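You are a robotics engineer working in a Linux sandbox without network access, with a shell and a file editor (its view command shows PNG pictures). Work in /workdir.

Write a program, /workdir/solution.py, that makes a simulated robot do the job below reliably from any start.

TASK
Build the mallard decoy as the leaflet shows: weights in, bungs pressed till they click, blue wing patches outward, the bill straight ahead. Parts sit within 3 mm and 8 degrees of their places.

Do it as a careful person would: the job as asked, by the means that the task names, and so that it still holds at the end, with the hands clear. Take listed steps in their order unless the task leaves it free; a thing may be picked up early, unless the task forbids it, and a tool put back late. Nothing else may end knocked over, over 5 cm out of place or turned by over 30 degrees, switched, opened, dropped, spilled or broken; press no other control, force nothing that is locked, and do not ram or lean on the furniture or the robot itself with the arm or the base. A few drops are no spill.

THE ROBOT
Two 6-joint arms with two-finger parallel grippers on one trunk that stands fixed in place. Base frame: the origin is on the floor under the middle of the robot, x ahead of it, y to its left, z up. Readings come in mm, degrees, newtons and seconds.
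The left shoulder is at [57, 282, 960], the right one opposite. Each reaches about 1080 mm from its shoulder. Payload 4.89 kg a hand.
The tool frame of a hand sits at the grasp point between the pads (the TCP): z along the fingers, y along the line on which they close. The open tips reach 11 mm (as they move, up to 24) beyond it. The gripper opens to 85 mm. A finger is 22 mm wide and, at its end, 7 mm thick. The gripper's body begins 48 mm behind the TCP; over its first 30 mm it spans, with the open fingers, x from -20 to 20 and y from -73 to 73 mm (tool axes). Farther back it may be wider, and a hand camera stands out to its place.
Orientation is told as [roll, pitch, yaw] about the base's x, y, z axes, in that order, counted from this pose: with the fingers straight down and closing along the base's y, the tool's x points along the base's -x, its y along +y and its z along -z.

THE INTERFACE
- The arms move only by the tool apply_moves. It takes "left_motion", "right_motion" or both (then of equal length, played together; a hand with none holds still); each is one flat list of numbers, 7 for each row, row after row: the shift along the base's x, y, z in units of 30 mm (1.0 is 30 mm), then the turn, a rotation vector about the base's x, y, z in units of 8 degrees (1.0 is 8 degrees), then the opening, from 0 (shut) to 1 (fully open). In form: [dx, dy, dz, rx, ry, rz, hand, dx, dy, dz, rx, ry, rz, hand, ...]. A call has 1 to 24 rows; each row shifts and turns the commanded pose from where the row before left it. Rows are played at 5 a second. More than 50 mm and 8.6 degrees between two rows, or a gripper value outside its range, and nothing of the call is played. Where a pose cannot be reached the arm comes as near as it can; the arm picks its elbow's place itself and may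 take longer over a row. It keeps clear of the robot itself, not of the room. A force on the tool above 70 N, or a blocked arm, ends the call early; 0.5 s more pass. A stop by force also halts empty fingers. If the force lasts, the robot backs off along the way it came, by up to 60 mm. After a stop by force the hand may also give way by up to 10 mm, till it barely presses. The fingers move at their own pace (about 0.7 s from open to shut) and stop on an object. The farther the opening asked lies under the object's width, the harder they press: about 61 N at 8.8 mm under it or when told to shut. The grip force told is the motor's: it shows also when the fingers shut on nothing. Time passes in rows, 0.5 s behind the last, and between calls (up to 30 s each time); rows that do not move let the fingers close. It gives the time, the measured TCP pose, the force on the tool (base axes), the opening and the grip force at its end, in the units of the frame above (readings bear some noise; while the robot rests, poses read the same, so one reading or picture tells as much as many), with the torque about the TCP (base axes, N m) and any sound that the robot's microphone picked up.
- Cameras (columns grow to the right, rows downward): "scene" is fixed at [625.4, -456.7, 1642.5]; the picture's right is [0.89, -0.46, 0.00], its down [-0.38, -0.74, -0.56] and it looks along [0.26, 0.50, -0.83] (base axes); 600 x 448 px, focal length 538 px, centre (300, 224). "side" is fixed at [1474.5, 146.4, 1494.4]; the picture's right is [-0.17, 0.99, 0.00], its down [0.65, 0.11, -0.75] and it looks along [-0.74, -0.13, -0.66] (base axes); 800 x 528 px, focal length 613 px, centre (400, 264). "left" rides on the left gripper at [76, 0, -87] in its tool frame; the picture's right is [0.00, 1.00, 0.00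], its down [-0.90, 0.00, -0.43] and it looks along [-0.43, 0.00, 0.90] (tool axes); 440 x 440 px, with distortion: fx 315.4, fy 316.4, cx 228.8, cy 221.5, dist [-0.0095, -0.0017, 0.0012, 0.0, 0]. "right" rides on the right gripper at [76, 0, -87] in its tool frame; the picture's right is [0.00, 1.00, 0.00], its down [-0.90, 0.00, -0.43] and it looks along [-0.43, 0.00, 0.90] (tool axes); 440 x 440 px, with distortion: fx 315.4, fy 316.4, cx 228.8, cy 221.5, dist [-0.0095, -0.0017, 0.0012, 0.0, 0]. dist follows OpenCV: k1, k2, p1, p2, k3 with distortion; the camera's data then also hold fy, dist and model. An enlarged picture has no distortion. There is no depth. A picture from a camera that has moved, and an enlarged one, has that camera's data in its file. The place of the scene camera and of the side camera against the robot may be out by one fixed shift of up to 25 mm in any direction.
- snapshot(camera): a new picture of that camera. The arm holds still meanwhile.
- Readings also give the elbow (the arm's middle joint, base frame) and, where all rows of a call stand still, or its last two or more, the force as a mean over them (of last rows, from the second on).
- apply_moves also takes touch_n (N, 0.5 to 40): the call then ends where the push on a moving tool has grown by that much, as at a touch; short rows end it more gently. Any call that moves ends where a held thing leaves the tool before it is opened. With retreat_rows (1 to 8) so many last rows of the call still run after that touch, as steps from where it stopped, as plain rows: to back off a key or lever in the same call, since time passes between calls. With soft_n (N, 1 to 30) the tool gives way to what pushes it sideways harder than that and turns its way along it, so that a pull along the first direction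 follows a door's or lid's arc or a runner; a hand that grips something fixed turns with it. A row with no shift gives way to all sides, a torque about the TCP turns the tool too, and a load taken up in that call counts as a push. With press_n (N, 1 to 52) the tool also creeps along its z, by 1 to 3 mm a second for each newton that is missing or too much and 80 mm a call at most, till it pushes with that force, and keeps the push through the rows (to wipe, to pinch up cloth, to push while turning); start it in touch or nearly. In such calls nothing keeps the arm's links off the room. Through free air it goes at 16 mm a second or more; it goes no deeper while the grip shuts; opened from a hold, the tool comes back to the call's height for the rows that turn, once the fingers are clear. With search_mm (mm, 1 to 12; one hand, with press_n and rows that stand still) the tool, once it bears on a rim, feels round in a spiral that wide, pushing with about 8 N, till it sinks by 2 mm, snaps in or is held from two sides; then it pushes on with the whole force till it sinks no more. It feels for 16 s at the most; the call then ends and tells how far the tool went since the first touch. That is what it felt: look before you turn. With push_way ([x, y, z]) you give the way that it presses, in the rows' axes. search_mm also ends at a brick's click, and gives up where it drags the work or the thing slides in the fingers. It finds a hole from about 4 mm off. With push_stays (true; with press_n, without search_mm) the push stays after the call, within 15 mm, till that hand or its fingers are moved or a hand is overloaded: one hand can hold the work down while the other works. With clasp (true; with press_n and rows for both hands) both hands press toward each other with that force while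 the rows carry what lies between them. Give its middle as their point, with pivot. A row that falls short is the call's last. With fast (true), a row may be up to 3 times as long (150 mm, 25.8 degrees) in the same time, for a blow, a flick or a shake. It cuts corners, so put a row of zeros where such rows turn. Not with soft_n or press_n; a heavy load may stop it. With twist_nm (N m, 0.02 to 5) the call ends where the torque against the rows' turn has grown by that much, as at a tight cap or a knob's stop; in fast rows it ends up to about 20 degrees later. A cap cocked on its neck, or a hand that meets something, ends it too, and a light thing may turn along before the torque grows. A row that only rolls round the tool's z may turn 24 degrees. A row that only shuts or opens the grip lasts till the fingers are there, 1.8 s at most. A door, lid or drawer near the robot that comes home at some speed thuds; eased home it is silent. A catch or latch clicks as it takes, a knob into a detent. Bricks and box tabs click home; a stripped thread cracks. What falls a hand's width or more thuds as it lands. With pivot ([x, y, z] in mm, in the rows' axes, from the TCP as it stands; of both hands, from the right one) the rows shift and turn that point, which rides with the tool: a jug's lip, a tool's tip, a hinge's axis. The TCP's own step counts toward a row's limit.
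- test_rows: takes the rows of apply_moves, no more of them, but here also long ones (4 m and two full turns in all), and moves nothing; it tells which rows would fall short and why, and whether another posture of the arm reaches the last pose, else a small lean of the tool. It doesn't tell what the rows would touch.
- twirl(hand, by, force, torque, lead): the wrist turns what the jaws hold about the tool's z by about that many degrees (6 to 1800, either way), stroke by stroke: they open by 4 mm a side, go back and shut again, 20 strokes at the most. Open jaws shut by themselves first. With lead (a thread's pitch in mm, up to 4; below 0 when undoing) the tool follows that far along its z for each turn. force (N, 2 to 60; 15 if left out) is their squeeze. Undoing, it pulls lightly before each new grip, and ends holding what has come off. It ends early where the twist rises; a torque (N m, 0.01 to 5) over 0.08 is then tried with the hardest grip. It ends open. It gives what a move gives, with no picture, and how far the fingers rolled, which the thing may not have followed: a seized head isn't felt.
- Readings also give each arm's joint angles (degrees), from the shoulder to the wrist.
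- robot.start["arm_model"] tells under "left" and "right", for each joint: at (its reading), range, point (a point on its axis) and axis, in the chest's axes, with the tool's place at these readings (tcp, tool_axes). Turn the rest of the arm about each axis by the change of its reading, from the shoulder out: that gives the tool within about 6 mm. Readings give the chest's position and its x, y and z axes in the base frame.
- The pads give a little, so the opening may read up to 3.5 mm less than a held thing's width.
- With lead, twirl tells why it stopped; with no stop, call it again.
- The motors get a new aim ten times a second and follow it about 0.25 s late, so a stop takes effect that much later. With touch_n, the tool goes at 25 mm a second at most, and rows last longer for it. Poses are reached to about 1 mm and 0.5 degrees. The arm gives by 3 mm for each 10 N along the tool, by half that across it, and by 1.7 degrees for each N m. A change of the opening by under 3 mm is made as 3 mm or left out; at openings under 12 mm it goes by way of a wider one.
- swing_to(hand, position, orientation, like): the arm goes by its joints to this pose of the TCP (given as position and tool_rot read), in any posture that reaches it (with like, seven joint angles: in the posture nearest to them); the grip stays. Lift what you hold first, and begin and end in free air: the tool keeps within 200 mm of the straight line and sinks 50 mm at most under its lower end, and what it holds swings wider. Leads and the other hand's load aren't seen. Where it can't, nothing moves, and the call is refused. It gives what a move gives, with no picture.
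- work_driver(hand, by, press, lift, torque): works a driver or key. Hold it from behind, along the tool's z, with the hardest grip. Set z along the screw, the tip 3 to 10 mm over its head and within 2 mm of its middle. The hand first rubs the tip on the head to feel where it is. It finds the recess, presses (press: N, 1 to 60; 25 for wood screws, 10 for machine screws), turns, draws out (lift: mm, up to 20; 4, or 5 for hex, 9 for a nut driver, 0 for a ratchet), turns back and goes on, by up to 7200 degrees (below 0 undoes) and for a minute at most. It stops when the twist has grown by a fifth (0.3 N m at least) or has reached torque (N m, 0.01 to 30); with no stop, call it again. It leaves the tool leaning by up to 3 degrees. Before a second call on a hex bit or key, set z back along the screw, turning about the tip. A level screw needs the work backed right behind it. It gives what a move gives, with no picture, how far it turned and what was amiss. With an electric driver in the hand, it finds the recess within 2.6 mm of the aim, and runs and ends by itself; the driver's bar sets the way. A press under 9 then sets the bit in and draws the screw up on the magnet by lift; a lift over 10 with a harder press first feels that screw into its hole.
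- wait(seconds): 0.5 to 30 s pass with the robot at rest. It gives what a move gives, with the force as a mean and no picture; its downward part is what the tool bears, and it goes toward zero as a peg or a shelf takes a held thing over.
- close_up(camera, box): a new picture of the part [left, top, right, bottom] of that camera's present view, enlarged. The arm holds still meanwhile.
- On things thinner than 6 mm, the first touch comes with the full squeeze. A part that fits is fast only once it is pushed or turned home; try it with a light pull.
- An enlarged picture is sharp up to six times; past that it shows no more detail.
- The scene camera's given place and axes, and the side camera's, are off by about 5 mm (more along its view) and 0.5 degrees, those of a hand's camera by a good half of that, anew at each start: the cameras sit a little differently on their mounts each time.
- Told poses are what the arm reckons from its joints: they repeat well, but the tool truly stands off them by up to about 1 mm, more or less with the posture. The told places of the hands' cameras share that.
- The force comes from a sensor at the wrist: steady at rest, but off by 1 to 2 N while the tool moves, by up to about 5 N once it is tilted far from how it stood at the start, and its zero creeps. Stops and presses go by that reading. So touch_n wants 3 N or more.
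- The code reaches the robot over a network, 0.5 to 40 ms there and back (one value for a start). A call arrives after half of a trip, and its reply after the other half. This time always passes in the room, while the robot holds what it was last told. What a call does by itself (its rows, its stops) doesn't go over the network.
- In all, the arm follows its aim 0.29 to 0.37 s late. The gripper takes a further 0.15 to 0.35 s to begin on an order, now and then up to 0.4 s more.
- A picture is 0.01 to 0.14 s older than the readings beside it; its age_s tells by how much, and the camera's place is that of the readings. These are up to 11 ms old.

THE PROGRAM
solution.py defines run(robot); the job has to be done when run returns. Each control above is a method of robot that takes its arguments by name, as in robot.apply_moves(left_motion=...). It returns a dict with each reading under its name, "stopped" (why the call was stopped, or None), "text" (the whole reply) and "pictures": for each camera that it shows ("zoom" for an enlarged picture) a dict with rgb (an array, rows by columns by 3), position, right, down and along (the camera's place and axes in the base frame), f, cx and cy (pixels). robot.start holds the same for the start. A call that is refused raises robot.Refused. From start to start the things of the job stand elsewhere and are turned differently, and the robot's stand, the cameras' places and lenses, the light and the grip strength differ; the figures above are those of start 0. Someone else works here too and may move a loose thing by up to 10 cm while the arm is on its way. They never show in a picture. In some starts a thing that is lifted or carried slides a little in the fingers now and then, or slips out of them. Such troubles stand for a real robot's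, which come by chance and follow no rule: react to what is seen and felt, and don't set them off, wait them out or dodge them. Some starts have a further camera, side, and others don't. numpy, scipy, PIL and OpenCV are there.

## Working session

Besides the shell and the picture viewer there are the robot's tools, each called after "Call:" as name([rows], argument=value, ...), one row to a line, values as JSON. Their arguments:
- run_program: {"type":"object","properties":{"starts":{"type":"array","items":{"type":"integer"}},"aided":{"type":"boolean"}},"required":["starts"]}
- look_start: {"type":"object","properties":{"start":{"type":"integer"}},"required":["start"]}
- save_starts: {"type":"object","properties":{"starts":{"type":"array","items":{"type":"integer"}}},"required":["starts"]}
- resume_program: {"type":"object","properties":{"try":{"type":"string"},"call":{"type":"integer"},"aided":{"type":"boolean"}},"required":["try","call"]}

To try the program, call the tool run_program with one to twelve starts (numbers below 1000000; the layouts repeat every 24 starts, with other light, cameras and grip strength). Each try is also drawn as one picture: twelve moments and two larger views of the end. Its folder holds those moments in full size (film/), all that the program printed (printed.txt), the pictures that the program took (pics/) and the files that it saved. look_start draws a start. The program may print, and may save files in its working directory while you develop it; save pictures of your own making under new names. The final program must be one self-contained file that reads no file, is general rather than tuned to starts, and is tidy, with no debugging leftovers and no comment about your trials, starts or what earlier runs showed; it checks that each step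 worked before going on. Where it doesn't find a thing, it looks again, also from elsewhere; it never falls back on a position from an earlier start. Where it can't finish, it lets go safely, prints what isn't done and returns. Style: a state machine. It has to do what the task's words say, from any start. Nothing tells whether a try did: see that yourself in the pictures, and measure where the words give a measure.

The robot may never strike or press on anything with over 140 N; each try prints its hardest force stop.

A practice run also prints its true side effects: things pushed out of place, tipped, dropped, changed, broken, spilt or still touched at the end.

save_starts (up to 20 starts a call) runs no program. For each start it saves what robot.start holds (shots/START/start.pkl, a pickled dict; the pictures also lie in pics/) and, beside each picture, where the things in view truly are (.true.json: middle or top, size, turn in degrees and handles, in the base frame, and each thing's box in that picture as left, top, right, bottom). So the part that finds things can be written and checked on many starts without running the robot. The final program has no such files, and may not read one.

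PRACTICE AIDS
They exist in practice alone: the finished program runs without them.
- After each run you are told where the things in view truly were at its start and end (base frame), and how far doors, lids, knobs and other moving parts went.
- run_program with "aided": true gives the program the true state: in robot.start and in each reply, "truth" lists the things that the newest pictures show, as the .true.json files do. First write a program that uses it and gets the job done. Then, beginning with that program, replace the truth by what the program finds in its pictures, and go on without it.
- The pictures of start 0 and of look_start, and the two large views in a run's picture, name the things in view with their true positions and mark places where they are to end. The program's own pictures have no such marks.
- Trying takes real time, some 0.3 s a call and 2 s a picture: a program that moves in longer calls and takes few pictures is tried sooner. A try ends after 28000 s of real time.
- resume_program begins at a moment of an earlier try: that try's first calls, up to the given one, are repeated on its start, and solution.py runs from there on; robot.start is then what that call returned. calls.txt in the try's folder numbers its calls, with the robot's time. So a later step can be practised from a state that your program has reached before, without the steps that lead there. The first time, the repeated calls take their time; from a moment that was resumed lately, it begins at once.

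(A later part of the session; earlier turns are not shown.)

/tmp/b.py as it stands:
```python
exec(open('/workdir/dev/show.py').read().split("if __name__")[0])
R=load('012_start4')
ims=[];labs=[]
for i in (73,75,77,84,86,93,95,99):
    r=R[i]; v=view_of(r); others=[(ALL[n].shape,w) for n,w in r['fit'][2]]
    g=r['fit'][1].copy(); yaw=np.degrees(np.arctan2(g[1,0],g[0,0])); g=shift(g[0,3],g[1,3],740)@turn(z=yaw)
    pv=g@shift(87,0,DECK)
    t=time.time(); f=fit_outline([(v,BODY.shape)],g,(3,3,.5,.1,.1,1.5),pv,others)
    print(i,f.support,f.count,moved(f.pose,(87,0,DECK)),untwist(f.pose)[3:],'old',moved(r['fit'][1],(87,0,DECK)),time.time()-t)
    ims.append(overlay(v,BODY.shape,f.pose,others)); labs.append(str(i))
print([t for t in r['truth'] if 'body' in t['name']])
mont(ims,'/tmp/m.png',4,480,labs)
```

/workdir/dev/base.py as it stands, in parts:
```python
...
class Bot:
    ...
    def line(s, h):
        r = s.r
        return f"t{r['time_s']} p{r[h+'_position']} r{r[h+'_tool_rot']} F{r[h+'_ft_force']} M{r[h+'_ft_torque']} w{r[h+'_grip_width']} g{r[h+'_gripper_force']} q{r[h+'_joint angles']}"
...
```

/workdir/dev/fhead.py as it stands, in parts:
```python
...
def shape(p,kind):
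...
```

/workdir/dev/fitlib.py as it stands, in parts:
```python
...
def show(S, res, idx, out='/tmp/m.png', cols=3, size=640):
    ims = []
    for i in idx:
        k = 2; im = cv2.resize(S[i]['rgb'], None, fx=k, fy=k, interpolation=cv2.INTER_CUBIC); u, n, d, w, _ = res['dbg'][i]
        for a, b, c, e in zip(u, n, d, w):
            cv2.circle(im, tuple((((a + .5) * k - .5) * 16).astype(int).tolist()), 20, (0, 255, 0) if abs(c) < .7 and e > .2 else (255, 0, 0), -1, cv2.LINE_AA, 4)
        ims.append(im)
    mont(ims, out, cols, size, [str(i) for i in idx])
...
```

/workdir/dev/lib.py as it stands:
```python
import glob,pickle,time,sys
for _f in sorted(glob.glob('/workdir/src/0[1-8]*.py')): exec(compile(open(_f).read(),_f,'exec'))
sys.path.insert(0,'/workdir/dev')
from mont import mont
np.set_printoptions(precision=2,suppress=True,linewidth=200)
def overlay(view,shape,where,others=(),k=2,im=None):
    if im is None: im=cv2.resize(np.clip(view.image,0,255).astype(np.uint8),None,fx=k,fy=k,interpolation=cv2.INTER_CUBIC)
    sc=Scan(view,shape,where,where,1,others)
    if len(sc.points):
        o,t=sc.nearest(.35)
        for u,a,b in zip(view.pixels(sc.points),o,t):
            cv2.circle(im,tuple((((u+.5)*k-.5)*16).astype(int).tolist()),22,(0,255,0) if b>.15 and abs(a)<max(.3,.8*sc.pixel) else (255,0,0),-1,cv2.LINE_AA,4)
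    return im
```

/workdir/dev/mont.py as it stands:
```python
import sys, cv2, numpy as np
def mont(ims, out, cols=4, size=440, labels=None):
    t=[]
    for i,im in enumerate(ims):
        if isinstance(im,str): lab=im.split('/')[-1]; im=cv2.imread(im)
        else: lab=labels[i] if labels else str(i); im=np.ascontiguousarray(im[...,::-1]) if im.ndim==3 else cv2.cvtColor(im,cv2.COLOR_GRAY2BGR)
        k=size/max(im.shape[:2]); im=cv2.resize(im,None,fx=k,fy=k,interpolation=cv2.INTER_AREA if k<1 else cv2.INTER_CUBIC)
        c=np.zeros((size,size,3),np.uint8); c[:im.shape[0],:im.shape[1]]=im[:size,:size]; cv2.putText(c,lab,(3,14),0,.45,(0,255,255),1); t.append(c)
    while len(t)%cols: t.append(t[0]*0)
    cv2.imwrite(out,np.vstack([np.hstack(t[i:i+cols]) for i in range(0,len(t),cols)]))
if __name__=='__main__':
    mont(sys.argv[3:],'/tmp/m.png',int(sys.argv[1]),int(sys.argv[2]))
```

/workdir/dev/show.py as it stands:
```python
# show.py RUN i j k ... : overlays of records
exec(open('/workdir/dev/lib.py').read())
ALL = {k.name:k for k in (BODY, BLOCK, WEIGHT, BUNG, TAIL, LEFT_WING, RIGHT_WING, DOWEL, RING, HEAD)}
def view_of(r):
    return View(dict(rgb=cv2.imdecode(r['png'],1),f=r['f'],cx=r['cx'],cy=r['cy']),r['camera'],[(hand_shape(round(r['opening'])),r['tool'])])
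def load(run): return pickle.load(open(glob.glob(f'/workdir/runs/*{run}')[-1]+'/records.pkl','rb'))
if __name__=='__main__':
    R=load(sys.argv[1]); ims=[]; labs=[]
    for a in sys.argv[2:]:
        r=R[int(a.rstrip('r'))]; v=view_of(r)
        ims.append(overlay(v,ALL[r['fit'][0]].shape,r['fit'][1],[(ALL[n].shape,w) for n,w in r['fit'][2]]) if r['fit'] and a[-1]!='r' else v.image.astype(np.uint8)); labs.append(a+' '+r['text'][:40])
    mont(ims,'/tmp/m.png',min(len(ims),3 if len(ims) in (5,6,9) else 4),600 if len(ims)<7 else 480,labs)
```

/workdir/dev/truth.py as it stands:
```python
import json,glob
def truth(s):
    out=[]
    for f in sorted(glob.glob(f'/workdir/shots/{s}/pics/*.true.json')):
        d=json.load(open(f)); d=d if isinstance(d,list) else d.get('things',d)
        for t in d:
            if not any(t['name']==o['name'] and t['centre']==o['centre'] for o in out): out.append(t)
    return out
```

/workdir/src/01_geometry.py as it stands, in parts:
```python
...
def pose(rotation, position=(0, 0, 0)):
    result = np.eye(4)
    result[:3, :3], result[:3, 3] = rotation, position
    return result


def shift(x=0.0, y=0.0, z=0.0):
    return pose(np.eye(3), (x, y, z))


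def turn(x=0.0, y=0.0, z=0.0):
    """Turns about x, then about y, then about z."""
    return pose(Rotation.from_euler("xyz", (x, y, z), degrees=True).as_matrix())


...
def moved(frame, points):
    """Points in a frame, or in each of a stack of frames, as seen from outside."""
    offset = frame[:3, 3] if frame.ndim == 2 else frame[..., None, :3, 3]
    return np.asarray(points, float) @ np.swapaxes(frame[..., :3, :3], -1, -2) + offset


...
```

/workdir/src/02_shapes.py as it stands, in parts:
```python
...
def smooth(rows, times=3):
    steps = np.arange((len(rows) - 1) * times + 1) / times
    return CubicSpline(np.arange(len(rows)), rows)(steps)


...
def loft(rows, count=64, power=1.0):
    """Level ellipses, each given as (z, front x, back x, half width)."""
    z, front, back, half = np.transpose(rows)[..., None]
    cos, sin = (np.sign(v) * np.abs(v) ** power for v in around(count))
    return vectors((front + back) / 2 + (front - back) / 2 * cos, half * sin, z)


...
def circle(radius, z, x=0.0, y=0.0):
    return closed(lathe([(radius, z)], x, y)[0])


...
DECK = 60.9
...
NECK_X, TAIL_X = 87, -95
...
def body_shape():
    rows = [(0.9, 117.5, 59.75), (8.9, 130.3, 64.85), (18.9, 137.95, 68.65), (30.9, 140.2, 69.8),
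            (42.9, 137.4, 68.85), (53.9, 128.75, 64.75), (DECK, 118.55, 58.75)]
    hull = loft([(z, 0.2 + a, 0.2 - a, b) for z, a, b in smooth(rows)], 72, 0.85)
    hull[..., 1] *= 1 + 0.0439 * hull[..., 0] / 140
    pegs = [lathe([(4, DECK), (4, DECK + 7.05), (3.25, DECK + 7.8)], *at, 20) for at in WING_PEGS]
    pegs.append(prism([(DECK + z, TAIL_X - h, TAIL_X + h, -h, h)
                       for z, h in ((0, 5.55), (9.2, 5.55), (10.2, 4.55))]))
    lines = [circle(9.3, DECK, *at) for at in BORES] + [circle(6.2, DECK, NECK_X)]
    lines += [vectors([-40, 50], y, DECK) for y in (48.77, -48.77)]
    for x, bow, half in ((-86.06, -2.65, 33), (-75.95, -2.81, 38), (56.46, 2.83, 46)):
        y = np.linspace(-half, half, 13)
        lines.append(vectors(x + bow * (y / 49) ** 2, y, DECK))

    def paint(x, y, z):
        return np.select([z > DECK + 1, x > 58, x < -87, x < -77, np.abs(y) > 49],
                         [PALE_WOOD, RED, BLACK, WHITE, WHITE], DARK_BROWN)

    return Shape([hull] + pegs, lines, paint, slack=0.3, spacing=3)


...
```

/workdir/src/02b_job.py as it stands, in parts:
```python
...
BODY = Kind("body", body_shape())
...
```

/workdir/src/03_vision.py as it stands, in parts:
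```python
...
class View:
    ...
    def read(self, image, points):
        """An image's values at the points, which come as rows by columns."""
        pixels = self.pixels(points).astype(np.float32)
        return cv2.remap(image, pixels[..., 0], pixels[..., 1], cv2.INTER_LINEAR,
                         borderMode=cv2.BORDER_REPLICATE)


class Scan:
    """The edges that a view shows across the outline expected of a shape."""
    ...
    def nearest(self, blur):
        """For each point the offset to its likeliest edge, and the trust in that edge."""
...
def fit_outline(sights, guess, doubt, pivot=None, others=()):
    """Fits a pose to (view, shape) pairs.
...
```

View /tmp/m.png

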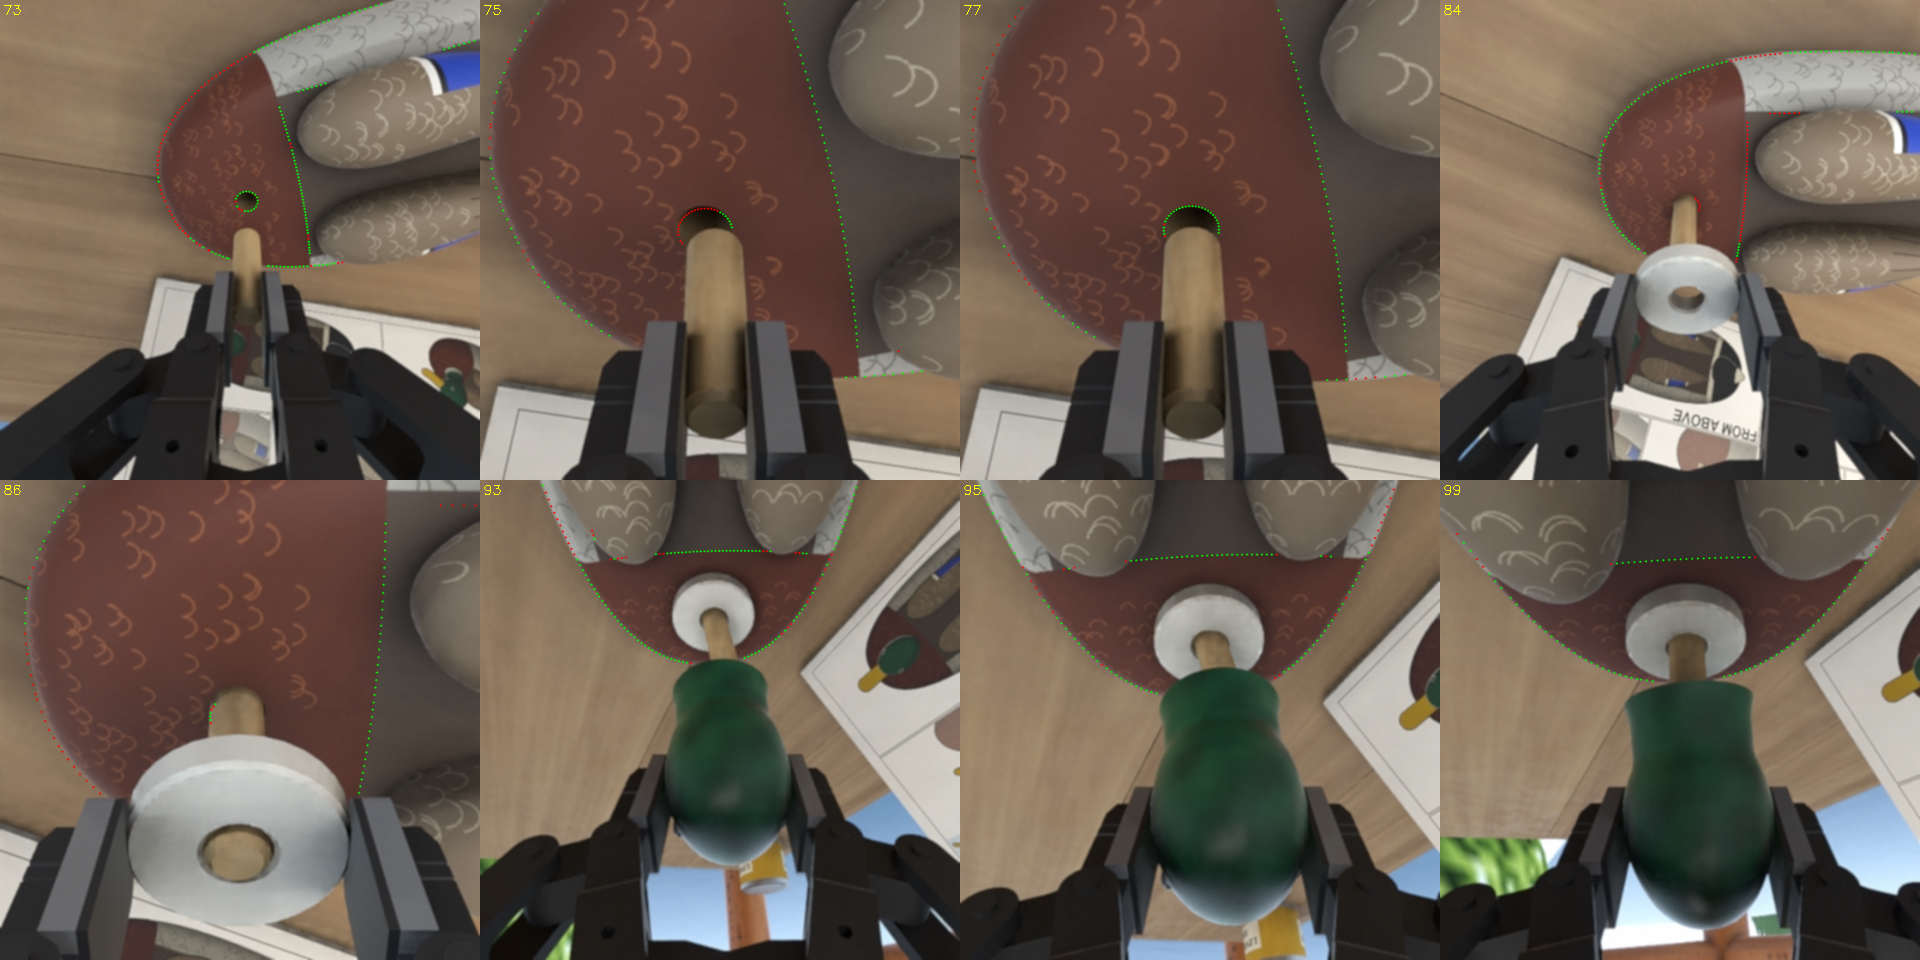

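```bash
cd /workdir; cat dev/fitlib.py | sed -n 1,140p; cat dev/fbody2.py
```

```text
from vz import *
from scipy.spatial import ConvexHull
from scipy.interpolate import CubicSpline
from scipy.linalg import solve
def apply(T, X): return X @ T[:3, :3].T + T[:3, 3]
def twist(v): return pose(Rot.from_rotvec(v[3:6], degrees=True).as_matrix(), v[:3])
def loft(rows, upright=False, e=1.0, fine=1, n=48, floor=0):
    rows = np.asarray(rows, float)
    if fine > 1: rows = CubicSpline(np.arange(len(rows)), rows)(np.arange((len(rows) - 1) * fine + 1) / fine)
    t = np.arange(n) * 2 * np.pi / n
    c, s = (np.sign(v) * np.abs(v) ** e for v in (np.cos(t), np.sin(t)))
    V = rows[:, None, :3] + np.zeros((n, 1)); V[..., 1] += rows[:, 3:4] * c; V[..., 0 if upright else 2] += rows[:, 4:5] * s
    if floor is not None: V[..., 2] = np.maximum(V[..., 2], floor)
    return V
def lathe(prof, x=0, y=0, n=48): return loft([(x, y, z, r, r) for r, z in prof], True, n=n, floor=None)
def circle(r, z, x=0, y=0):
    t = np.linspace(0, 2 * np.pi, 49); return np.stack([x + r * np.cos(t), y + r * np.sin(t), z + 0 * t], 1)
def planes(V):
    V = V.reshape(-1, 3); eq = ConvexHull(V, qhull_options='QJ').equations
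    return eq[np.unique(np.round(eq[:, :3] * 12), axis=0, return_index=True)[1]]
def blocked(eq, C, X, eps=0.25):
    a = eq[:, :3] @ C + eq[:, 3] + eps; b = (X - C) @ eq[:, :3].T
    with np.errstate(divide='ignore', invalid='ignore'): t = -a / b
    return np.where(b < 0, t, 0).max(1) < np.minimum(np.where(b > 0, t, 1).min(1), 1)
def allv(m): return np.concatenate([s.reshape(-1, 3) for s in m['solids']] + list(m.get('curves', [])))
def samples(m, C, spacing, eqs):
    V = allv(m); segs = []; o = 0; piece = []
    for k, s in enumerate(m['solids']):
        R, n = s.shape[:2]
        G = np.concatenate([s[:1] * 0 + s[0].mean(0), s, s[:1] * 0 + s[-1].mean(0)]); H = np.roll(G, -1, 1)
        f = (np.cross(H[1:] - G[:-1], G[1:] - H[:-1]) * (C - (G[1:] + G[:-1] + H[1:] + H[:-1]) / 4)).sum(-1) > 0
        i, j = np.nonzero(f[1:] != f[:-1]); A = np.c_[i * n + j, i * n + (j + 1) % n]
        i, j = np.nonzero((f != np.roll(f, 1, 1))[1:-1]); B = np.c_[i * n + j, (i + 1) * n + j]
        segs.append(np.r_[A, B] + o); piece.append(k); o += R * n
    for k, c in enumerate(m.get('curves', [])):
        i = np.arange(len(c) - 1) + o; segs.append(np.stack([i, i + 1], 1)); o += len(c); piece.append(100 + k)
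    I = []; Tt = []; Pc = []
    for sg, k in zip(segs, piece):
        a, b = V[sg[:, 0]], V[sg[:, 1]]; r = a - C; r /= np.linalg.norm(r, axis=1)[:, None]
        L = np.linalg.norm(np.cross(b - a, r), axis=1) + 1e-9; cs = np.r_[0, np.cumsum(L)]
        s = np.arange(spacing / 2, cs[-1], spacing); q = np.searchsorted(cs, s) - 1
        I.append(sg[q]); Tt.append((s - cs[q]) / L[q]); Pc.append(np.full(len(s), k))
    I = np.concatenate(I); t = np.concatenate(Tt)[:, None]; Pc = np.concatenate(Pc)
    X = V[I[:, 0]] * (1 - t) + V[I[:, 1]] * t; keep = np.ones(len(X), bool)
    for k, eq in enumerate(eqs):
        keep &= ~(blocked(eq, C, X, m.get('eps', .25)) & (Pc != k))
    for k, l in m.get('merge', ()):
        keep &= ~(blocked(eqs[l], C, C + (X - C) * 2, -0.8) & (Pc == k))
    return I[keep], t[keep], Pc[keep]
def proj(p, Tc, X):
    d = (X - Tc[:3, 3]) @ Tc[:3, :3]; return d[:, :2] / d[:, 2:] * p['f'] + [p['cx'] - .5, p['cy'] - .5]
def profile(img, u, n, R, step=0.5):
    s = np.arange(-R - 1, R + 1 + 1e-6, step); tg = n[:, ::-1] * [1, -1]
    P = u[:, None, None] + s[None, :, None, None] * n[:, None, None] + np.array([-2, -1, 0, 1, 2])[None, None, :, None] * tg[:, None, None]
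    P = P.reshape(len(u), -1, 2).astype(np.float32)
    v = cv2.remap(img, P[..., 0], P[..., 1], cv2.INTER_CUBIC, borderMode=cv2.BORDER_REPLICATE).reshape(len(u), len(s), 5, 3).mean(2)
    k = int(round(1 / step)); g = np.linalg.norm(v[:, 2 * k:] - v[:, :-2 * k], axis=2)
    return s[k:-k], g, v[:, k:-k]
def findedge(img, u, n, sig):
    s, g, v = profile(img, u, n, int(2.5 * sig) + 2)
    pk = (g[:, 1:-1] >= g[:, :-2]) & (g[:, 1:-1] > g[:, 2:])
    sharp = g - cv2.blur(g, (13, 1)) * .7
    sc = np.sqrt(np.maximum(sharp[:, 1:-1], 0)) * np.exp(-.5 * (s[1:-1] / sig) ** 2) * pk
    j = sc.argmax(1) + 1; i = np.arange(len(u)); a, b, c = g[i, j - 1], g[i, j], g[i, j + 1]
    d = s[j] + .5 * .5 * (a - c) / np.minimum(a - 2 * b + c, -1e-6)
    w = np.clip(sharp[i, j] / 12, 0, 1) ** 2 * pk[i, j - 1]
    return np.clip(d, -99, 99), w
def bundle(S, shape, p0, psig, poses, mounts, sigs=(4, 3, 2, 1.5, 1, .7, .5, .4), spacing=1.5, vsig=(.4, .04), msig=(3, .3), possig=(1, 1, .3, .05, .05, 1), occ=None, smooth=None, verbose=True, pinit=None, median=99):
    """S: shots with keys 'Ttool','mount'(key),'pose'(key)"""
    p0 = np.array(p0, float); psig = np.array(psig, float) + 1e-6; p = p0.copy() if pinit is None else np.array(pinit, float)
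    pk = list(poses); mk = list(mounts); npar = len(p)
    x = np.zeros(6 * (len(pk) + len(mk) + len(S)))
    sg = np.r_[np.concatenate([possig.get(k, possig[None]) if isinstance(possig, dict) else possig for k in pk]), np.concatenate([np.repeat(msig.get(k, msig[None]) if isinstance(msig, dict) else msig, 3) for k in mk]), np.concatenate([np.repeat(s.get('vsig', vsig), 3) for s in S])] + 1e-6
    def cam(s, i, x):
        a = 6 * pk.index(s['pose']); b = 6 * (len(pk) + mk.index(s['mount'])); c = 6 * (len(pk) + len(mk) + i)
        To = poses[s['pose']] @ twist(x[a:a + 6])
        if s.get('held'): return np.linalg.inv(To) @ mounts[s['mount']] @ twist(x[b:b + 6]), np.r_[a:a + 6, b:b + 6]
        return np.linalg.inv(To) @ s['Ttool'] @ twist(x[c:c + 6]) @ mounts[s['mount']] @ twist(x[b:b + 6]), np.r_[a:a + 6, b:b + 6, c:c + 6]
    for sig in sigs:
        kinds = {s.get('kind') for s in S}; M = {}
        for kd in kinds:
            m = shape(p, kd); V = allv(m)
            M[kd] = m, V, [planes(s) for s in m['solids']], np.stack([(allv(shape(p + .01 * np.eye(npar)[k] * min(1, psig[k] * 10), kd)) - V) / (.01 * min(1, psig[k] * 10)) for k in range(npar)], -1) if npar else np.zeros(V.shape + (0,))
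        rowsJ = []; rs = []; ws = []; dbg = []
        for i, s in enumerate(S):
            m, V, eqs, dV = M[s.get('kind')]
            Tc, ix = cam(s, i, x); I, t, Pc = samples(m, Tc[:3, 3], spacing, eqs)
            X = V[I[:, 0]] * (1 - t) + V[I[:, 1]] * t; u = proj(s, Tc, X); H, W = s['rgb'].shape[:2]
            ok = (u > 4).all(1) & (u[:, 0] < W - 5) & (u[:, 1] < H - 5)
            if occ: ok &= ~occ(s, Tc, X)
            I, t, X, u, Pc = I[ok], t[ok], X[ok], u[ok], Pc[ok]
            if len(u) == 0: dbg.append((u, u, u[:, 0], u[:, 0], Pc)); continue
            tg = proj(s, Tc, V[I[:, 1]]) - proj(s, Tc, V[I[:, 0]]); tg /= np.linalg.norm(tg, axis=1)[:, None] + 1e-12; n = tg[:, ::-1] * [1, -1]
            mm = np.linalg.norm(X.mean(0) - Tc[:3, 3]) / s['f']
            im = cv2.medianBlur(s['rgb'], int(2.2 / mm) | 1) if sig >= median else s['rgb']
            d, w = findedge(im.astype(np.float32), u, n, max(sig / mm, 1))
            J = np.zeros((len(u), npar + len(x)))
            G = np.stack([((proj(s, Tc, X + .01 * e) - u) * n).sum(1) / .01 for e in np.eye(3)], 1)
            J[:, :npar] = np.einsum('ni,nik->nk', G, dV[I[:, 0]] * (1 - t[..., None]) + dV[I[:, 1]] * t[..., None])
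            for k in ix:
                y = x.copy(); y[k] += .001; J[:, npar + k] = ((proj(s, cam(s, i, y)[0], X) - u) * n).sum(1) / .001
            rowsJ.append(J * mm); rs.append(d * mm); ws.append(w); dbg.append((u, n, d, w, Pc))
        J = np.concatenate(rowsJ); r = np.concatenate(rs); w = np.concatenate(ws); dx = np.zeros(J.shape[1])
        pr = 1 / np.r_[psig, sg] ** 2; cur = np.r_[p - p0, x]
        for it in range(8):
            e = r - J @ dx; c = max(sig * .25, .12); ww = w / (1 + (e / c) ** 2) ** 2 / (c * 2.5) ** 2
            A = J.T @ (J * ww[:, None]) + np.diag(pr); bb = J.T @ (ww * r) - pr * cur
            if smooth is not None: A[:npar, :npar] += smooth.T @ smooth; bb[:npar] -= smooth.T @ smooth @ p
            dx = np.linalg.solve(A, bb)
        p = p + dx[:npar]; x = x + dx[npar:]
        e = r - J @ dx
        if verbose: print(f'sig {sig} n {len(r)} med {np.median(np.abs(e[w > .5])):.3f} inl {np.mean((np.abs(e) < .25) & (w > .2)):.2f}')
    x6 = x.reshape(-1, 6)
    return dict(p=p, poses={k: poses[k] @ twist(x6[i]) for i, k in enumerate(pk)}, dpose=x6[:len(pk)], mounts={k: mounts[k] @ twist(x6[len(pk) + i]) for i, k in enumerate(mk)}, dmount=x6[len(pk):len(pk) + len(mk)], dview=x6[len(pk) + len(mk):], dbg=dbg, psd=np.sqrt(np.diag(np.linalg.inv(A)))[:npar], cams=[cam(s, i, x)[0] for i, s in enumerate(S)])
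def show(S, res, idx, out='/tmp/m.png', cols=3, size=640):
    ims = []
    for i in idx:
        k = 2; im = cv2.resize(S[i]['rgb'], None, fx=k, fy=k, interpolation=cv2.INTER_CUBIC); u, n, d, w, _ = res['dbg'][i]
        for a, b, c, e in zip(u, n, d, w):
            cv2.circle(im, tuple((((a + .5) * k - .5) * 16).astype(int).tolist()), 20, (0, 255, 0) if abs(c) < .7 and e > .2 else (255, 0, 0), -1, cv2.LINE_AA, 4)
        ims.append(im)
    mont(ims, out, cols, size, [str(i) for i in idx])
TOLD = {'left': pose(np.array([[0.0004, -0.9027, -0.4303], [1.0, 0.0004, 0.0002], [0.0, -0.4303, 0.9027]]), [76.16, .16, -87.61]),
        'right': pose(np.array([[0.0005, -0.9027, -0.4302], [1.0, 0.0004, 0.0003], [-0.0001, -0.4302, 0.9027]]), [77.13, .08, -86.17])}
for T in TOLD.values(): T[:3, :3] = Rot.from_matrix(T[:3, :3]).as_matrix()
def prep(s, run):
    h = s['cam']; A = campose(s) @ np.linalg.inv(TOLD[h]); B = s['tcp'][h]
    s['Ttool'] = pose(Rot.from_matrix([A[:3, :3], B[:3, :3]]).mean().as_matrix(), (A[:3, 3] + B[:3, 3]) / 2); s['mount'] = (run, h); return s
from fbody import *
r0=pickle.load(open('body.res','rb'))
poses={}
for s in S:
    poses[s['mount']]=tpose(s['true'])@pose(p=(0,0,0)); s['pose']=s['mount']
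p0=r0['p'].copy(); sg=np.array(sg,float)
for k,v in dict(bx=15,by=31,px=-35,py=27,dx=87,tx=-95).items(): p0[names.index(k)]=v; sg[names.index(k)]=.03
r=bundle(S,shape,p0,sg,poses,r0['mounts'],spacing=3,possig=(2,2,2,.05,.05,1),occ=occ,smooth=sm,sigs=(3,2,1,.7,.5,.4),vsig=(.2,.04))
print({k:(round(float(v),2),round(float(e),2)) for k,v,e in zip(names,r['p'],r['psd'])}); print(r['p'][23:37].reshape(7,2).T,r['p'][37:]*100)
print(r['dpose']); print(r['dmount']); print(r['dview'].std(0))
pickle.dump(r,open('body2.res','wb'))
```

```bash
cd /workdir; cat > /tmp/c.py <<'E'
exec(open('/workdir/dev/show.py').read().split("if __name__")[0])
out=[]
for run in ('012_start4','012_start5','012_start9','012_start14','011_start5'):
    R=load(run)
    for i,r in enumerate(R):
        if not r['fit']: continue
        if r['fit'][0]=='body': g=r['fit'][1]; others=[(ALL[n].shape,w) for n,w in r['fit'][2]]
        elif r['text'].startswith('fetch'):
            g=[w for n,w in r['fit'][2] if n=='body'][0]; others=[(ALL[n].shape,w) for n,w in r['fit'][2] if n!='body']
        else: continue
        v=view_of(r)
        yaw=np.degrees(np.arctan2(g[1,0],g[0,0])); g=shift(g[0,3],g[1,3],740)@turn(z=yaw)
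        f=fit_outline([(v,BODY.shape)],g,(1.5,1.5,.5,.05,.05,.7),None,others)
        if f.count<150 or f.support<.5: continue
        sc=Scan(v,BODY.shape,f.pose,f.pose,2.5,others); o,t=sc.nearest(1.0)
        L=moved(inv(f.pose),sc.points); ac=sc.rates[:,:3]
        out.append((run,i,L,sc.rates,o,t,sc.pixel,f.pose[2,3]-740,moved(inv(f.pose),v.eye)))
pickle.dump(out,open('/tmp/bodyres.pkl','wb')); print(len(out))
E
OMP_NUM_THREADS=1 python3 /tmp/c.py
cat > /tmp/d.py <<'E'
exec(open('/workdir/dev/lib.py').read())
out=pickle.load(open('/tmp/bodyres.pkl','rb'))
import matplotlib; matplotlib.use('Agg'); import matplotlib.pyplot as plt
fig,ax=plt.subplots(2,1,figsize=(16,11))
A=[]
for run,i,L,rates,o,t,px,dz,eye in out:
    hull=(L[:,2]<DECK-.05)|((L[:,0]/118)**2+(L[:,1]/58.5)**2>1)&(L[:,2]<DECK+.1)
    deck=~hull
    if deck.sum()<120: continue
    st=np.zeros(6); d=np.array([2,2,.5,.05,.05,1])
    for k in range(8):
        w=t*np.where(deck,1,.02)/(1+((o-rates@st)/.25)**2)**2/.5**2
        st=np.linalg.solve(rates.T@(rates*w[:,None])+np.diag(d**-2),rates.T@(w*o))
    e=o-rates@st; sg=np.sign(np.sum(rates[:,:3]*(L-(0,0,30))/(140**2,70**2,40**2),1))
    m=hull&(t>.5); A.append(np.c_[np.degrees(np.arctan2(L[m,1]/70,L[m,0]/140)),L[m,2],(e*sg)[m]])
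A=np.concatenate(A); print(len(A))
ax[0].scatter(A[:,0],A[:,1]+np.random.randn(len(A))*.8,c=A[:,2],cmap='coolwarm',vmin=-1,vmax=1,s=8)
ax[1].scatter(A[:,0],A[:,2],c=A[:,1],s=4,cmap='jet'); ax[1].set_ylim(-2,2); ax[1].grid()
plt.tight_layout(); plt.savefig('/tmp/m.png',dpi=90)
E
OMP_NUM_THREADS=1 python3 /tmp/d.py
```

```text
98Traceback (most recent call last):
  File "/tmp/d.py", line 3, in <module>
    import matplotlib; matplotlib.use('Agg'); import matplotlib.pyplot as plt
    ^^^^^^^^^^^^^^^^^
ModuleNotFoundError: No module named 'matplotlib'
```

```bash
cd /workdir; sed -i '/matplotlib/d;/^fig/d;/^ax\[/d;/^plt/d' /tmp/d.py; cat >> /tmp/d.py <<'E'
im=np.full((900,1480,3),255,np.uint8)
for a,z,e in A:
    c=np.clip(e,-1,1); col=(int(200+55*c) if c>0 else int(200+200*c),int(200-200*abs(c)),int(200-200*c) if c>0 else int(200-55*c))
    cv2.circle(im,(int(740+a*4),int(430-z*6.5+np.random.randn()*4)),2,col,-1)
    cv2.circle(im,(int(740+a*4),int(680-e*100)),1,tuple(int(v) for v in cv2.applyColorMap(np.uint8([[z*4]]),cv2.COLORMAP_JET)[0,0][::-1]),-1)
for e in (-1,0,1): cv2.line(im,(0,680-e*100),(1480,680-e*100),(0,0,0))
for a in range(-180,181,45): cv2.line(im,(740+a*4,0),(740+a*4,900),(150,150,150))
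cv2.imwrite('/tmp/m.png',im[...,::-1])
E
OMP_NUM_THREADS=1 python3 /tmp/d.py
```

```text
5195
```

View /tmp/m.png

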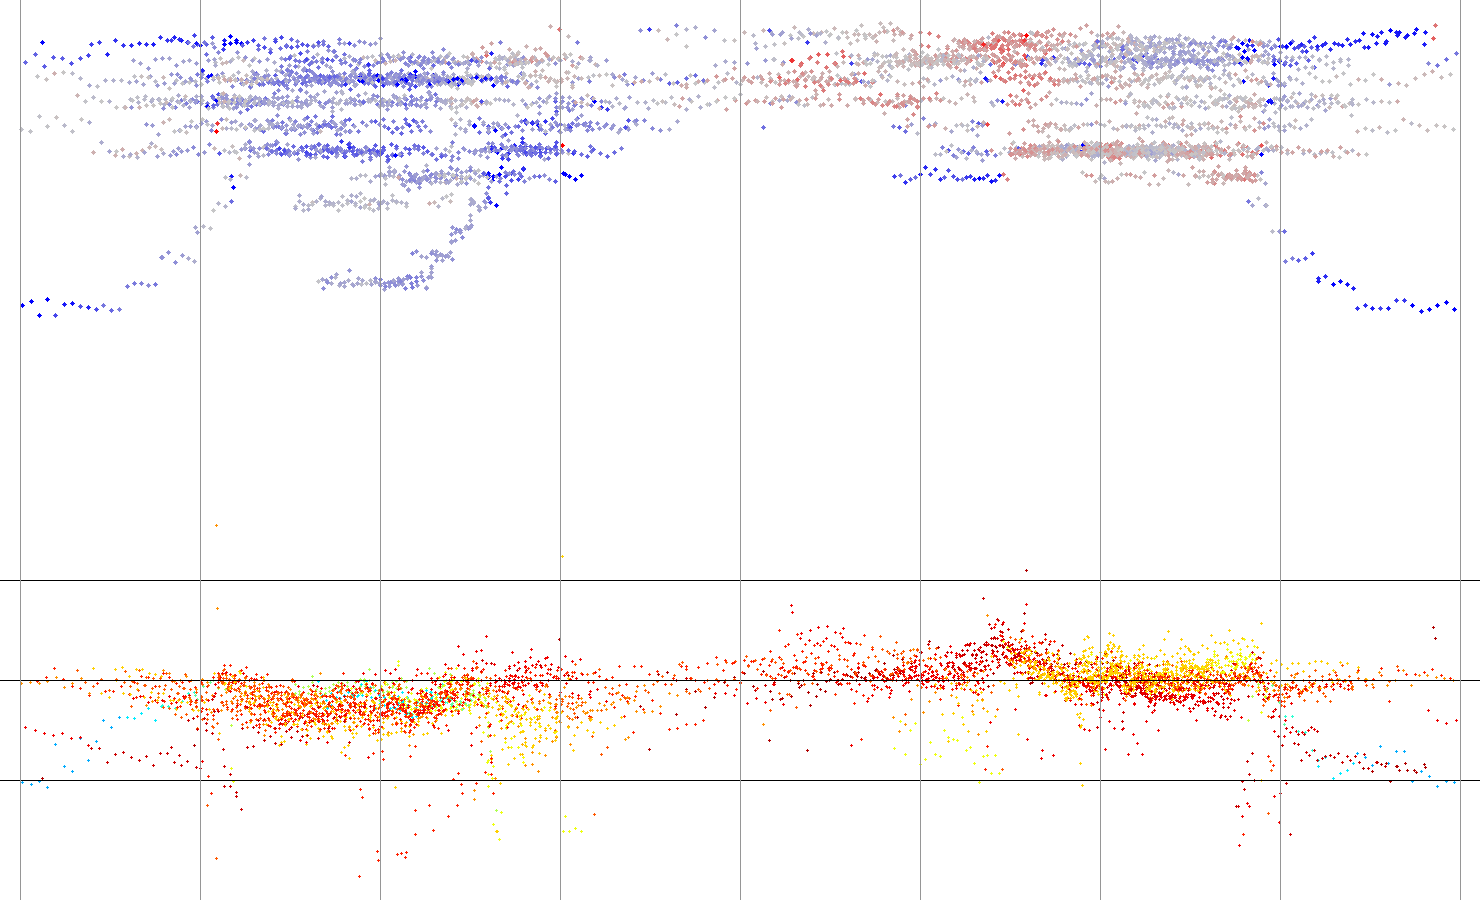

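```bash
cd /workdir; cat > /tmp/e.py <<'E'
exec(open('/workdir/dev/lib.py').read())
out=pickle.load(open('/tmp/bodyres.pkl','rb'))
zs=np.array([0.9,8.9,18.9,30.9,42.9,53.9,DECK])
sp=CubicSpline(zs,np.eye(7))
def basis(L,ac):
    x,y,z=L.T
    hull=((z<DECK-.05)|((x/118)**2+(y/58.5)**2>1))&(z<DECK+.1)
    B=sp(z)*hull[:,None]; c=x/140; s=y/70; n=np.hypot(c,s); c,s=c/n,s/n
    cols=[B*(np.maximum(c,0)*ac[:,0])[:,None],B*(np.minimum(c,0)*ac[:,0])[:,None],B*(s*ac[:,1])[:,None]]
    rad=(c*ac[:,0]+s*ac[:,1]*.5)*hull
    cols.append(np.c_[rad*(2*c*s)**2, hull*s*c*ac[:,1]])
    deck=~hull&(np.abs(z-DECK)<.01)
    side=deck&(np.abs(np.abs(y)-48.77)<.01)
    cols.append((side*np.sign(y)*ac[:,1])[:,None])
    for x0,bow in ((-86.06,-2.65),(-75.95,-2.81),(56.46,2.83)):
        m=deck&(np.abs(x-x0-bow*(y/49)**2)<.1)
        cols.append(np.c_[m*ac[:,0],m*ac[:,0]*(y/49)**2])
    m=deck&(np.abs(np.hypot(x-87,y)-6.2)<.1); cols.append(np.c_[m*ac[:,0]*0,m*((x-87)*ac[:,0]+y*ac[:,1])/6.2])
    m=deck&(np.abs(np.hypot(x-15,np.abs(y)-31)-9.3)<.1); cols.append((m*((x-15)*ac[:,0]+(y-31*np.sign(y))*ac[:,1])/9.3)[:,None])
    return np.concatenate(cols,1)
Bs=[basis(o[2],o[3][:,:3]) for o in out]; n=Bs[0].shape[1]; p=np.zeros(n); S=np.zeros((len(out),6)); d=np.array([2,2,.5,.05,.05,1])
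D=np.zeros((15,n))
for k in range(3): D[k*5:k*5+5,k*7:k*7+7]=np.diff(np.eye(7),2,axis=0)
for c in (1,.7,.5,.4,.3,.3,.25,.25,.2,.2,.2):
    H=np.eye(n)/1**2+D.T@D/.5**2; g=np.zeros(n); keep=[]
    for (run,i,L,r,o,t,px,dz,eye),B,s in zip(out,Bs,S):
        w=t/(1+((o-r@s-B@p)/c)**2)**2/(2.5*c)**2
        A=inv(r.T@(r*w[:,None])+np.diag(d**-2)); C=r.T@(B*w[:,None]); b=r.T@(w*o)-np.r_[0,0,dz,0,0,0]/d**2
        H+=B.T@(B*w[:,None])-C.T@A@C; g+=B.T@(w*o)-C.T@A@b; keep.append((A,C,b))
    p=np.linalg.solve(H,g); S=np.array([A@(b-C@p) for A,C,b in keep])
    e=np.concatenate([(o[4]-o[3]@s-B@p)[o[5]>.3] for o,B,s in zip(out,Bs,S)]); print(c,np.median(np.abs(e)),np.mean(np.abs(e)<.3))
print(p[:21].reshape(3,7)); print(p[21:]); print(np.sqrt(np.diag(inv(H)))); z=S[:,2]+[o[7] for o in out]; print(z.mean(),z.std())
E
OMP_NUM_THREADS=1 python3 /tmp/e.py
```

```text
1 0.09431291552739937 0.9091448696133908
0.7 0.08903579343278527 0.9188002057694591
0.5 0.08439564872426947 0.9224803134027145
0.4 0.08115921446848717 0.9237070159471331
0.3 0.07836195271564698 0.9238653001464129
0.3 0.07767039504647527 0.9237070159471331
0.25 0.07629135775775785 0.9230343081001939
0.25 0.07582429242798217 0.9223616002532548
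0.2 0.07445592227330664 0.9216888924063156
0.2 0.07377631028988954 0.9210161845593764
0.2 0.07355158097892193 0.9203830477622571
[[-0.33 -0.93 -1.48 -1.55 -0.82  0.18  0.2 ]
 [-0.45 -0.56 -0.56 -0.18  0.09 -0.22 -0.89]
 [-0.01  0.02  0.05  0.06  0.02 -0.06  0.07]]
[ 0.    0.08  0.18  0.09  0.02 -0.04  0.    0.    0.04  0.    0.04  0.08]
[0.78 0.48 0.26 0.1  0.08 0.08 0.19 0.74 0.4  0.18 0.22 0.14 0.12 0.37 0.75 0.41 0.1  0.05 0.03 0.03 0.08 0.05 0.04 0.02 0.04 0.16 0.03 0.09 0.03 0.05 1.   0.02 0.01]
-0.03135905776521505 0.3057581342476814
```

```bash
cd /workdir; python3 - <<'E'
p='src/02_shapes.py'; s=open(p).read()
old=s[s.index("    rows = [(0.9, 117.5"):s.index("    pegs = [lathe")]
new='''    rows = [(0.9, 117.4, -116.85, 59.75), (8.9, 129.6, -129.5, 64.85), (18.9, 136.7, -137.2, 68.7),
            (30.9, 138.85, -139.8, 69.85), (42.9, 136.8, -137.3, 68.85), (53.9, 129.1, -128.35, 64.7),
            (DECK, 118.95, -117.45, 58.8)]
    hull = loft(smooth(rows), 72, 0.85)
    hull[..., 1] *= 1 + 0.045 * hull[..., 0] / 140
'''
s=s.replace(old,new).replace("circle(9.3, DECK, *at)","circle(9.38, DECK, *at)").replace("circle(6.2, DECK, NECK_X)","circle(6.25, DECK, NECK_X)").replace("(48.77, -48.77)","(48.95, -48.95)").replace("(-86.06, -2.65, 33), (-75.95, -2.81, 38), (56.46, 2.83, 46)","(-86, -2.65, 33), (-76, -2.8, 38), (56.45, 2.85, 46)")
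open(p,'w').write(s)
E
OMP_NUM_THREADS=1 python3 /tmp/b.py; grep -h -A0 "leaflet" -o shots/*/pics/000_scene.true.json | wc -l; python3 - <<'E'
import sys; sys.path.insert(0,'/workdir/dev')
from truth import truth
for s in range(20):
    print(s,[(t['name'][:12],t['centre'],t['size'],t['yaw'],t['tilt']) for t in truth(s) if 'leaf' in t['name'] or 'can' in t['name'] or 'tin' in t['name']])
E
```

```text
73 0.7382198952879581 191 [ 955.78 -161.97  800.88] [  0.01   0.01 -64.6 ] old [ 955.48 -159.95  801.38] 0.1379547119140625
75 0.84 125 [ 955.7  -162.02  801.12] [  0.02   0.   -64.81] old [ 956.51 -161.52  800.5 ] 0.13589191436767578
77 0.9016393442622951 122 [ 955.67 -162.16  801.01] [  0.02  -0.   -64.82] old [ 956.55 -161.66  800.16] 0.11207723617553711
84 0.8104575163398693 153 [ 956.65 -161.04  800.62] [  0.01   0.01 -63.96] old [ 956.61 -160.24  800.19] 0.07901501655578613
86 0.8297872340425532 94 [ 956.02 -161.8   800.77] [  0.     0.   -64.61] old [ 957.04 -161.05  800.1 ] 0.10710954666137695
93 0.7443609022556391 133 [ 956.67 -161.48  800.83] [  0.     0.01 -64.55] old [ 956.61 -161.9   800.17] 0.08360862731933594
95 0.7909090909090909 110 [ 956.38 -161.64  800.84] [  0.01   0.01 -64.23] old [ 956.42 -161.76  800.67] 0.08272480964660645
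99 0.8791208791208791 91 [ 956.72 -161.67  800.54] [ -0.   -0.  -64.2] old [ 956.64 -161.78  800.66] 0.11702990531921387
[{'name': 'decoy body', 'centre': [919.0, -83.0, 775.0], 'size': [279.0, 140.0, 71.0], 'yaw': -64.0, 'tilt': 0, 'foot_top_z': [740.0, 811.0]}]
0
0 []
1 []
2 []
3 []
4 []
5 []
6 []
7 []
8 []
9 []
10 []
11 []
12 []
13 []
14 []
15 []
16 []
17 []
18 []
19 []
```

View /tmp/m.png

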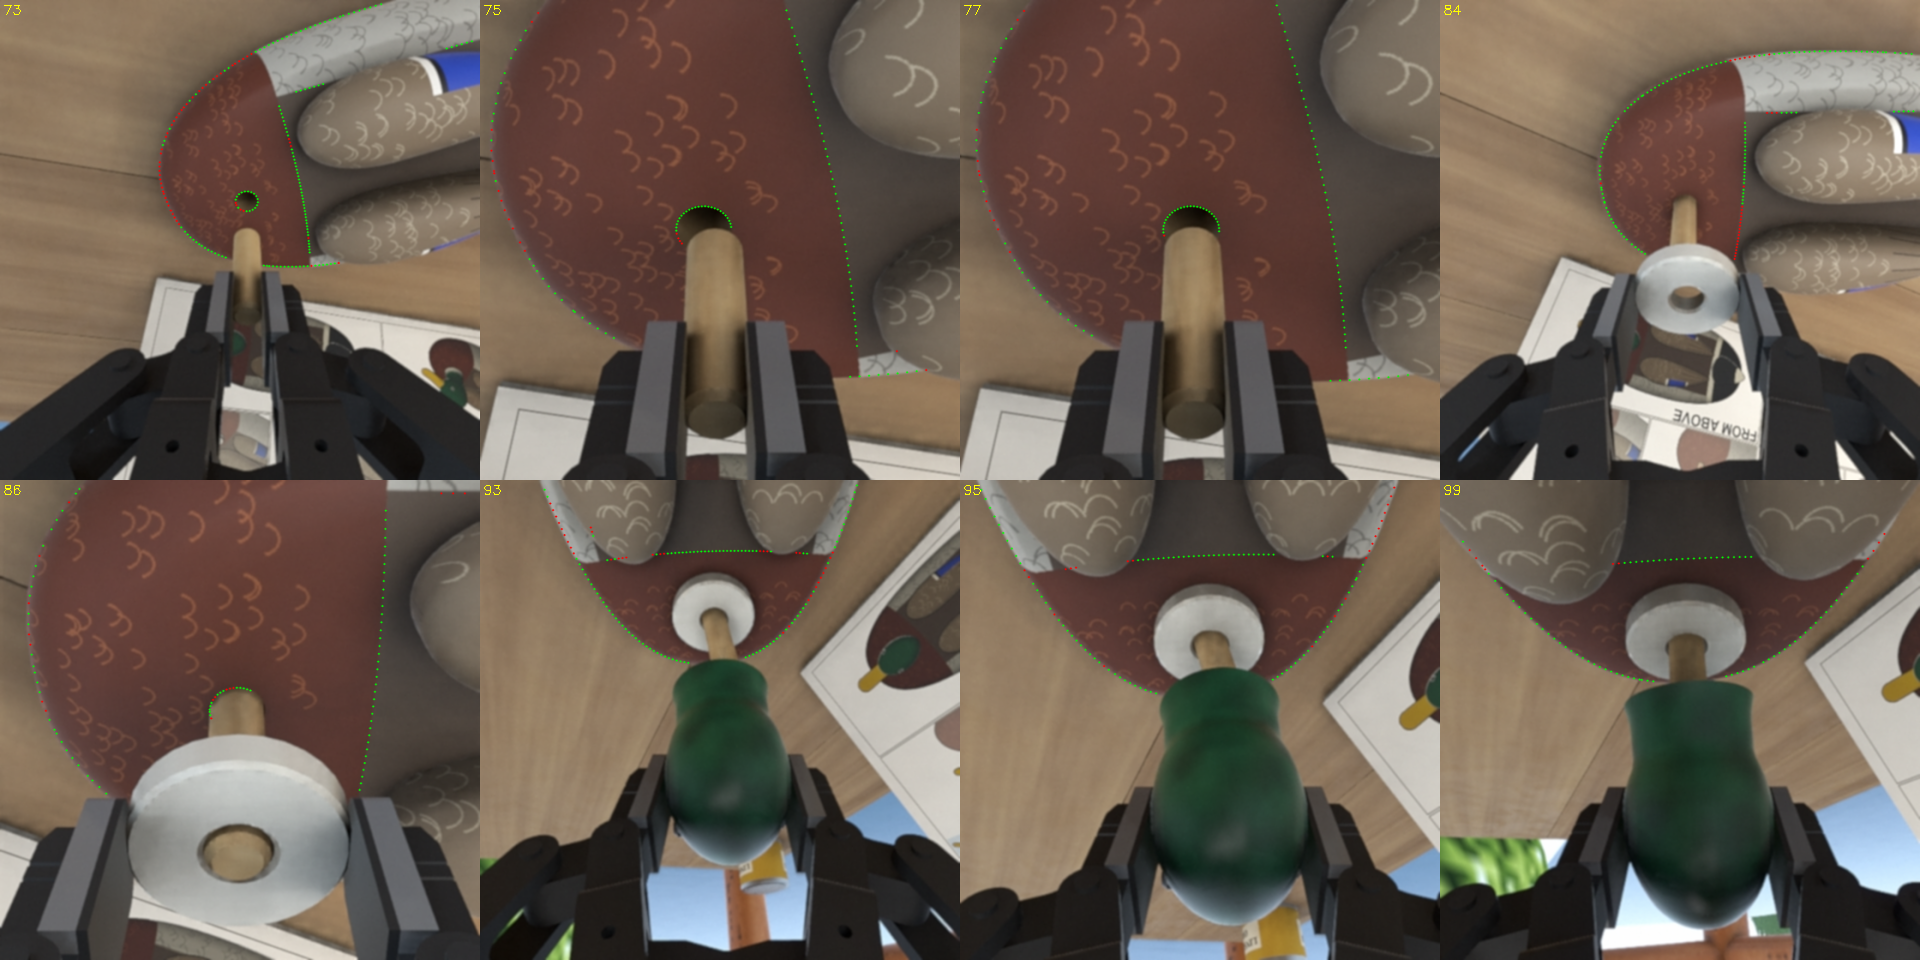

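```bash
cd /workdir; cat > /tmp/f.py <<'E'
exec(open('/workdir/dev/show.py').read().split("if __name__")[0])
for run in ('012_start4','012_start5','012_start9','012_start14'):
    R=load(run); seen={}
    for r in R:
        for t in r['truth']:
            seen.setdefault(t['name'],t)
    print([ (k,t['centre'],t['size'],t['yaw'],t['tilt'],t['foot_top_z']) for k,t in seen.items() if 'leaf' in k or k not in ('decoy body','dowel block','ballast weight','wooden bung','decoy tail','left wing','right wing','neck dowel','neck ring','decoy head')])
E
OMP_NUM_THREADS=1 python3 /tmp/f.py; python3 dev/mont.py 3 620 shots/0/pics/000_side.png shots/3/pics/000_scene.png shots/7/pics/000_scene.png shots/9/pics/000_scene.png shots/12/pics/000_scene.png shots/15/pics/000_scene.png
```

```text
[('decoy leaflet', [1179.0, -15.0, 873.0], [420.0, 193.0, 265.0], -93.0, 0, [740.0, 1005.0]), ('gray paint can', [1240.0, 380.0, 777.0], [84.0, 84.0, 75.0], 0.0, 0, [740.0, 815.0]), ('green paint can', [1260.0, 500.0, 777.0], [84.0, 84.0, 75.0], -14.0, 0, [740.0, 815.0]), ('linseed oil can', [1260.0, -620.0, 777.0], [84.0, 84.0, 75.0], 14.0, 0, [740.0, 815.0])]
[('decoy leaflet', [1181.0, 48.0, 873.0], [420.0, 193.0, 265.0], -80.0, 0, [740.0, 1005.0]), ('gray paint can', [1240.0, 480.0, 777.0], [84.0, 84.0, 75.0], 0.0, 0, [740.0, 815.0])]
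[('decoy leaflet', [1172.0, -174.0, 873.0], [420.0, 193.0, 265.0], -74.0, 0, [740.0, 1005.0]), ('gray paint can', [1240.0, 380.0, 777.0], [84.0, 84.0, 75.0], 0.0, 0, [740.0, 815.0])]
[('decoy leaflet', [1199.0, -43.0, 873.0], [420.0, 193.0, 265.0], -99.0, 0, [740.0, 1005.0]), ('gray paint can', [1240.0, 430.0, 777.0], [84.0, 84.0, 75.0], 0.0, 0, [740.0, 815.0]), ('linseed oil can', [1260.0, -570.0, 777.0], [84.0, 84.0, 75.0], 14.0, 0, [740.0, 815.0])]
```

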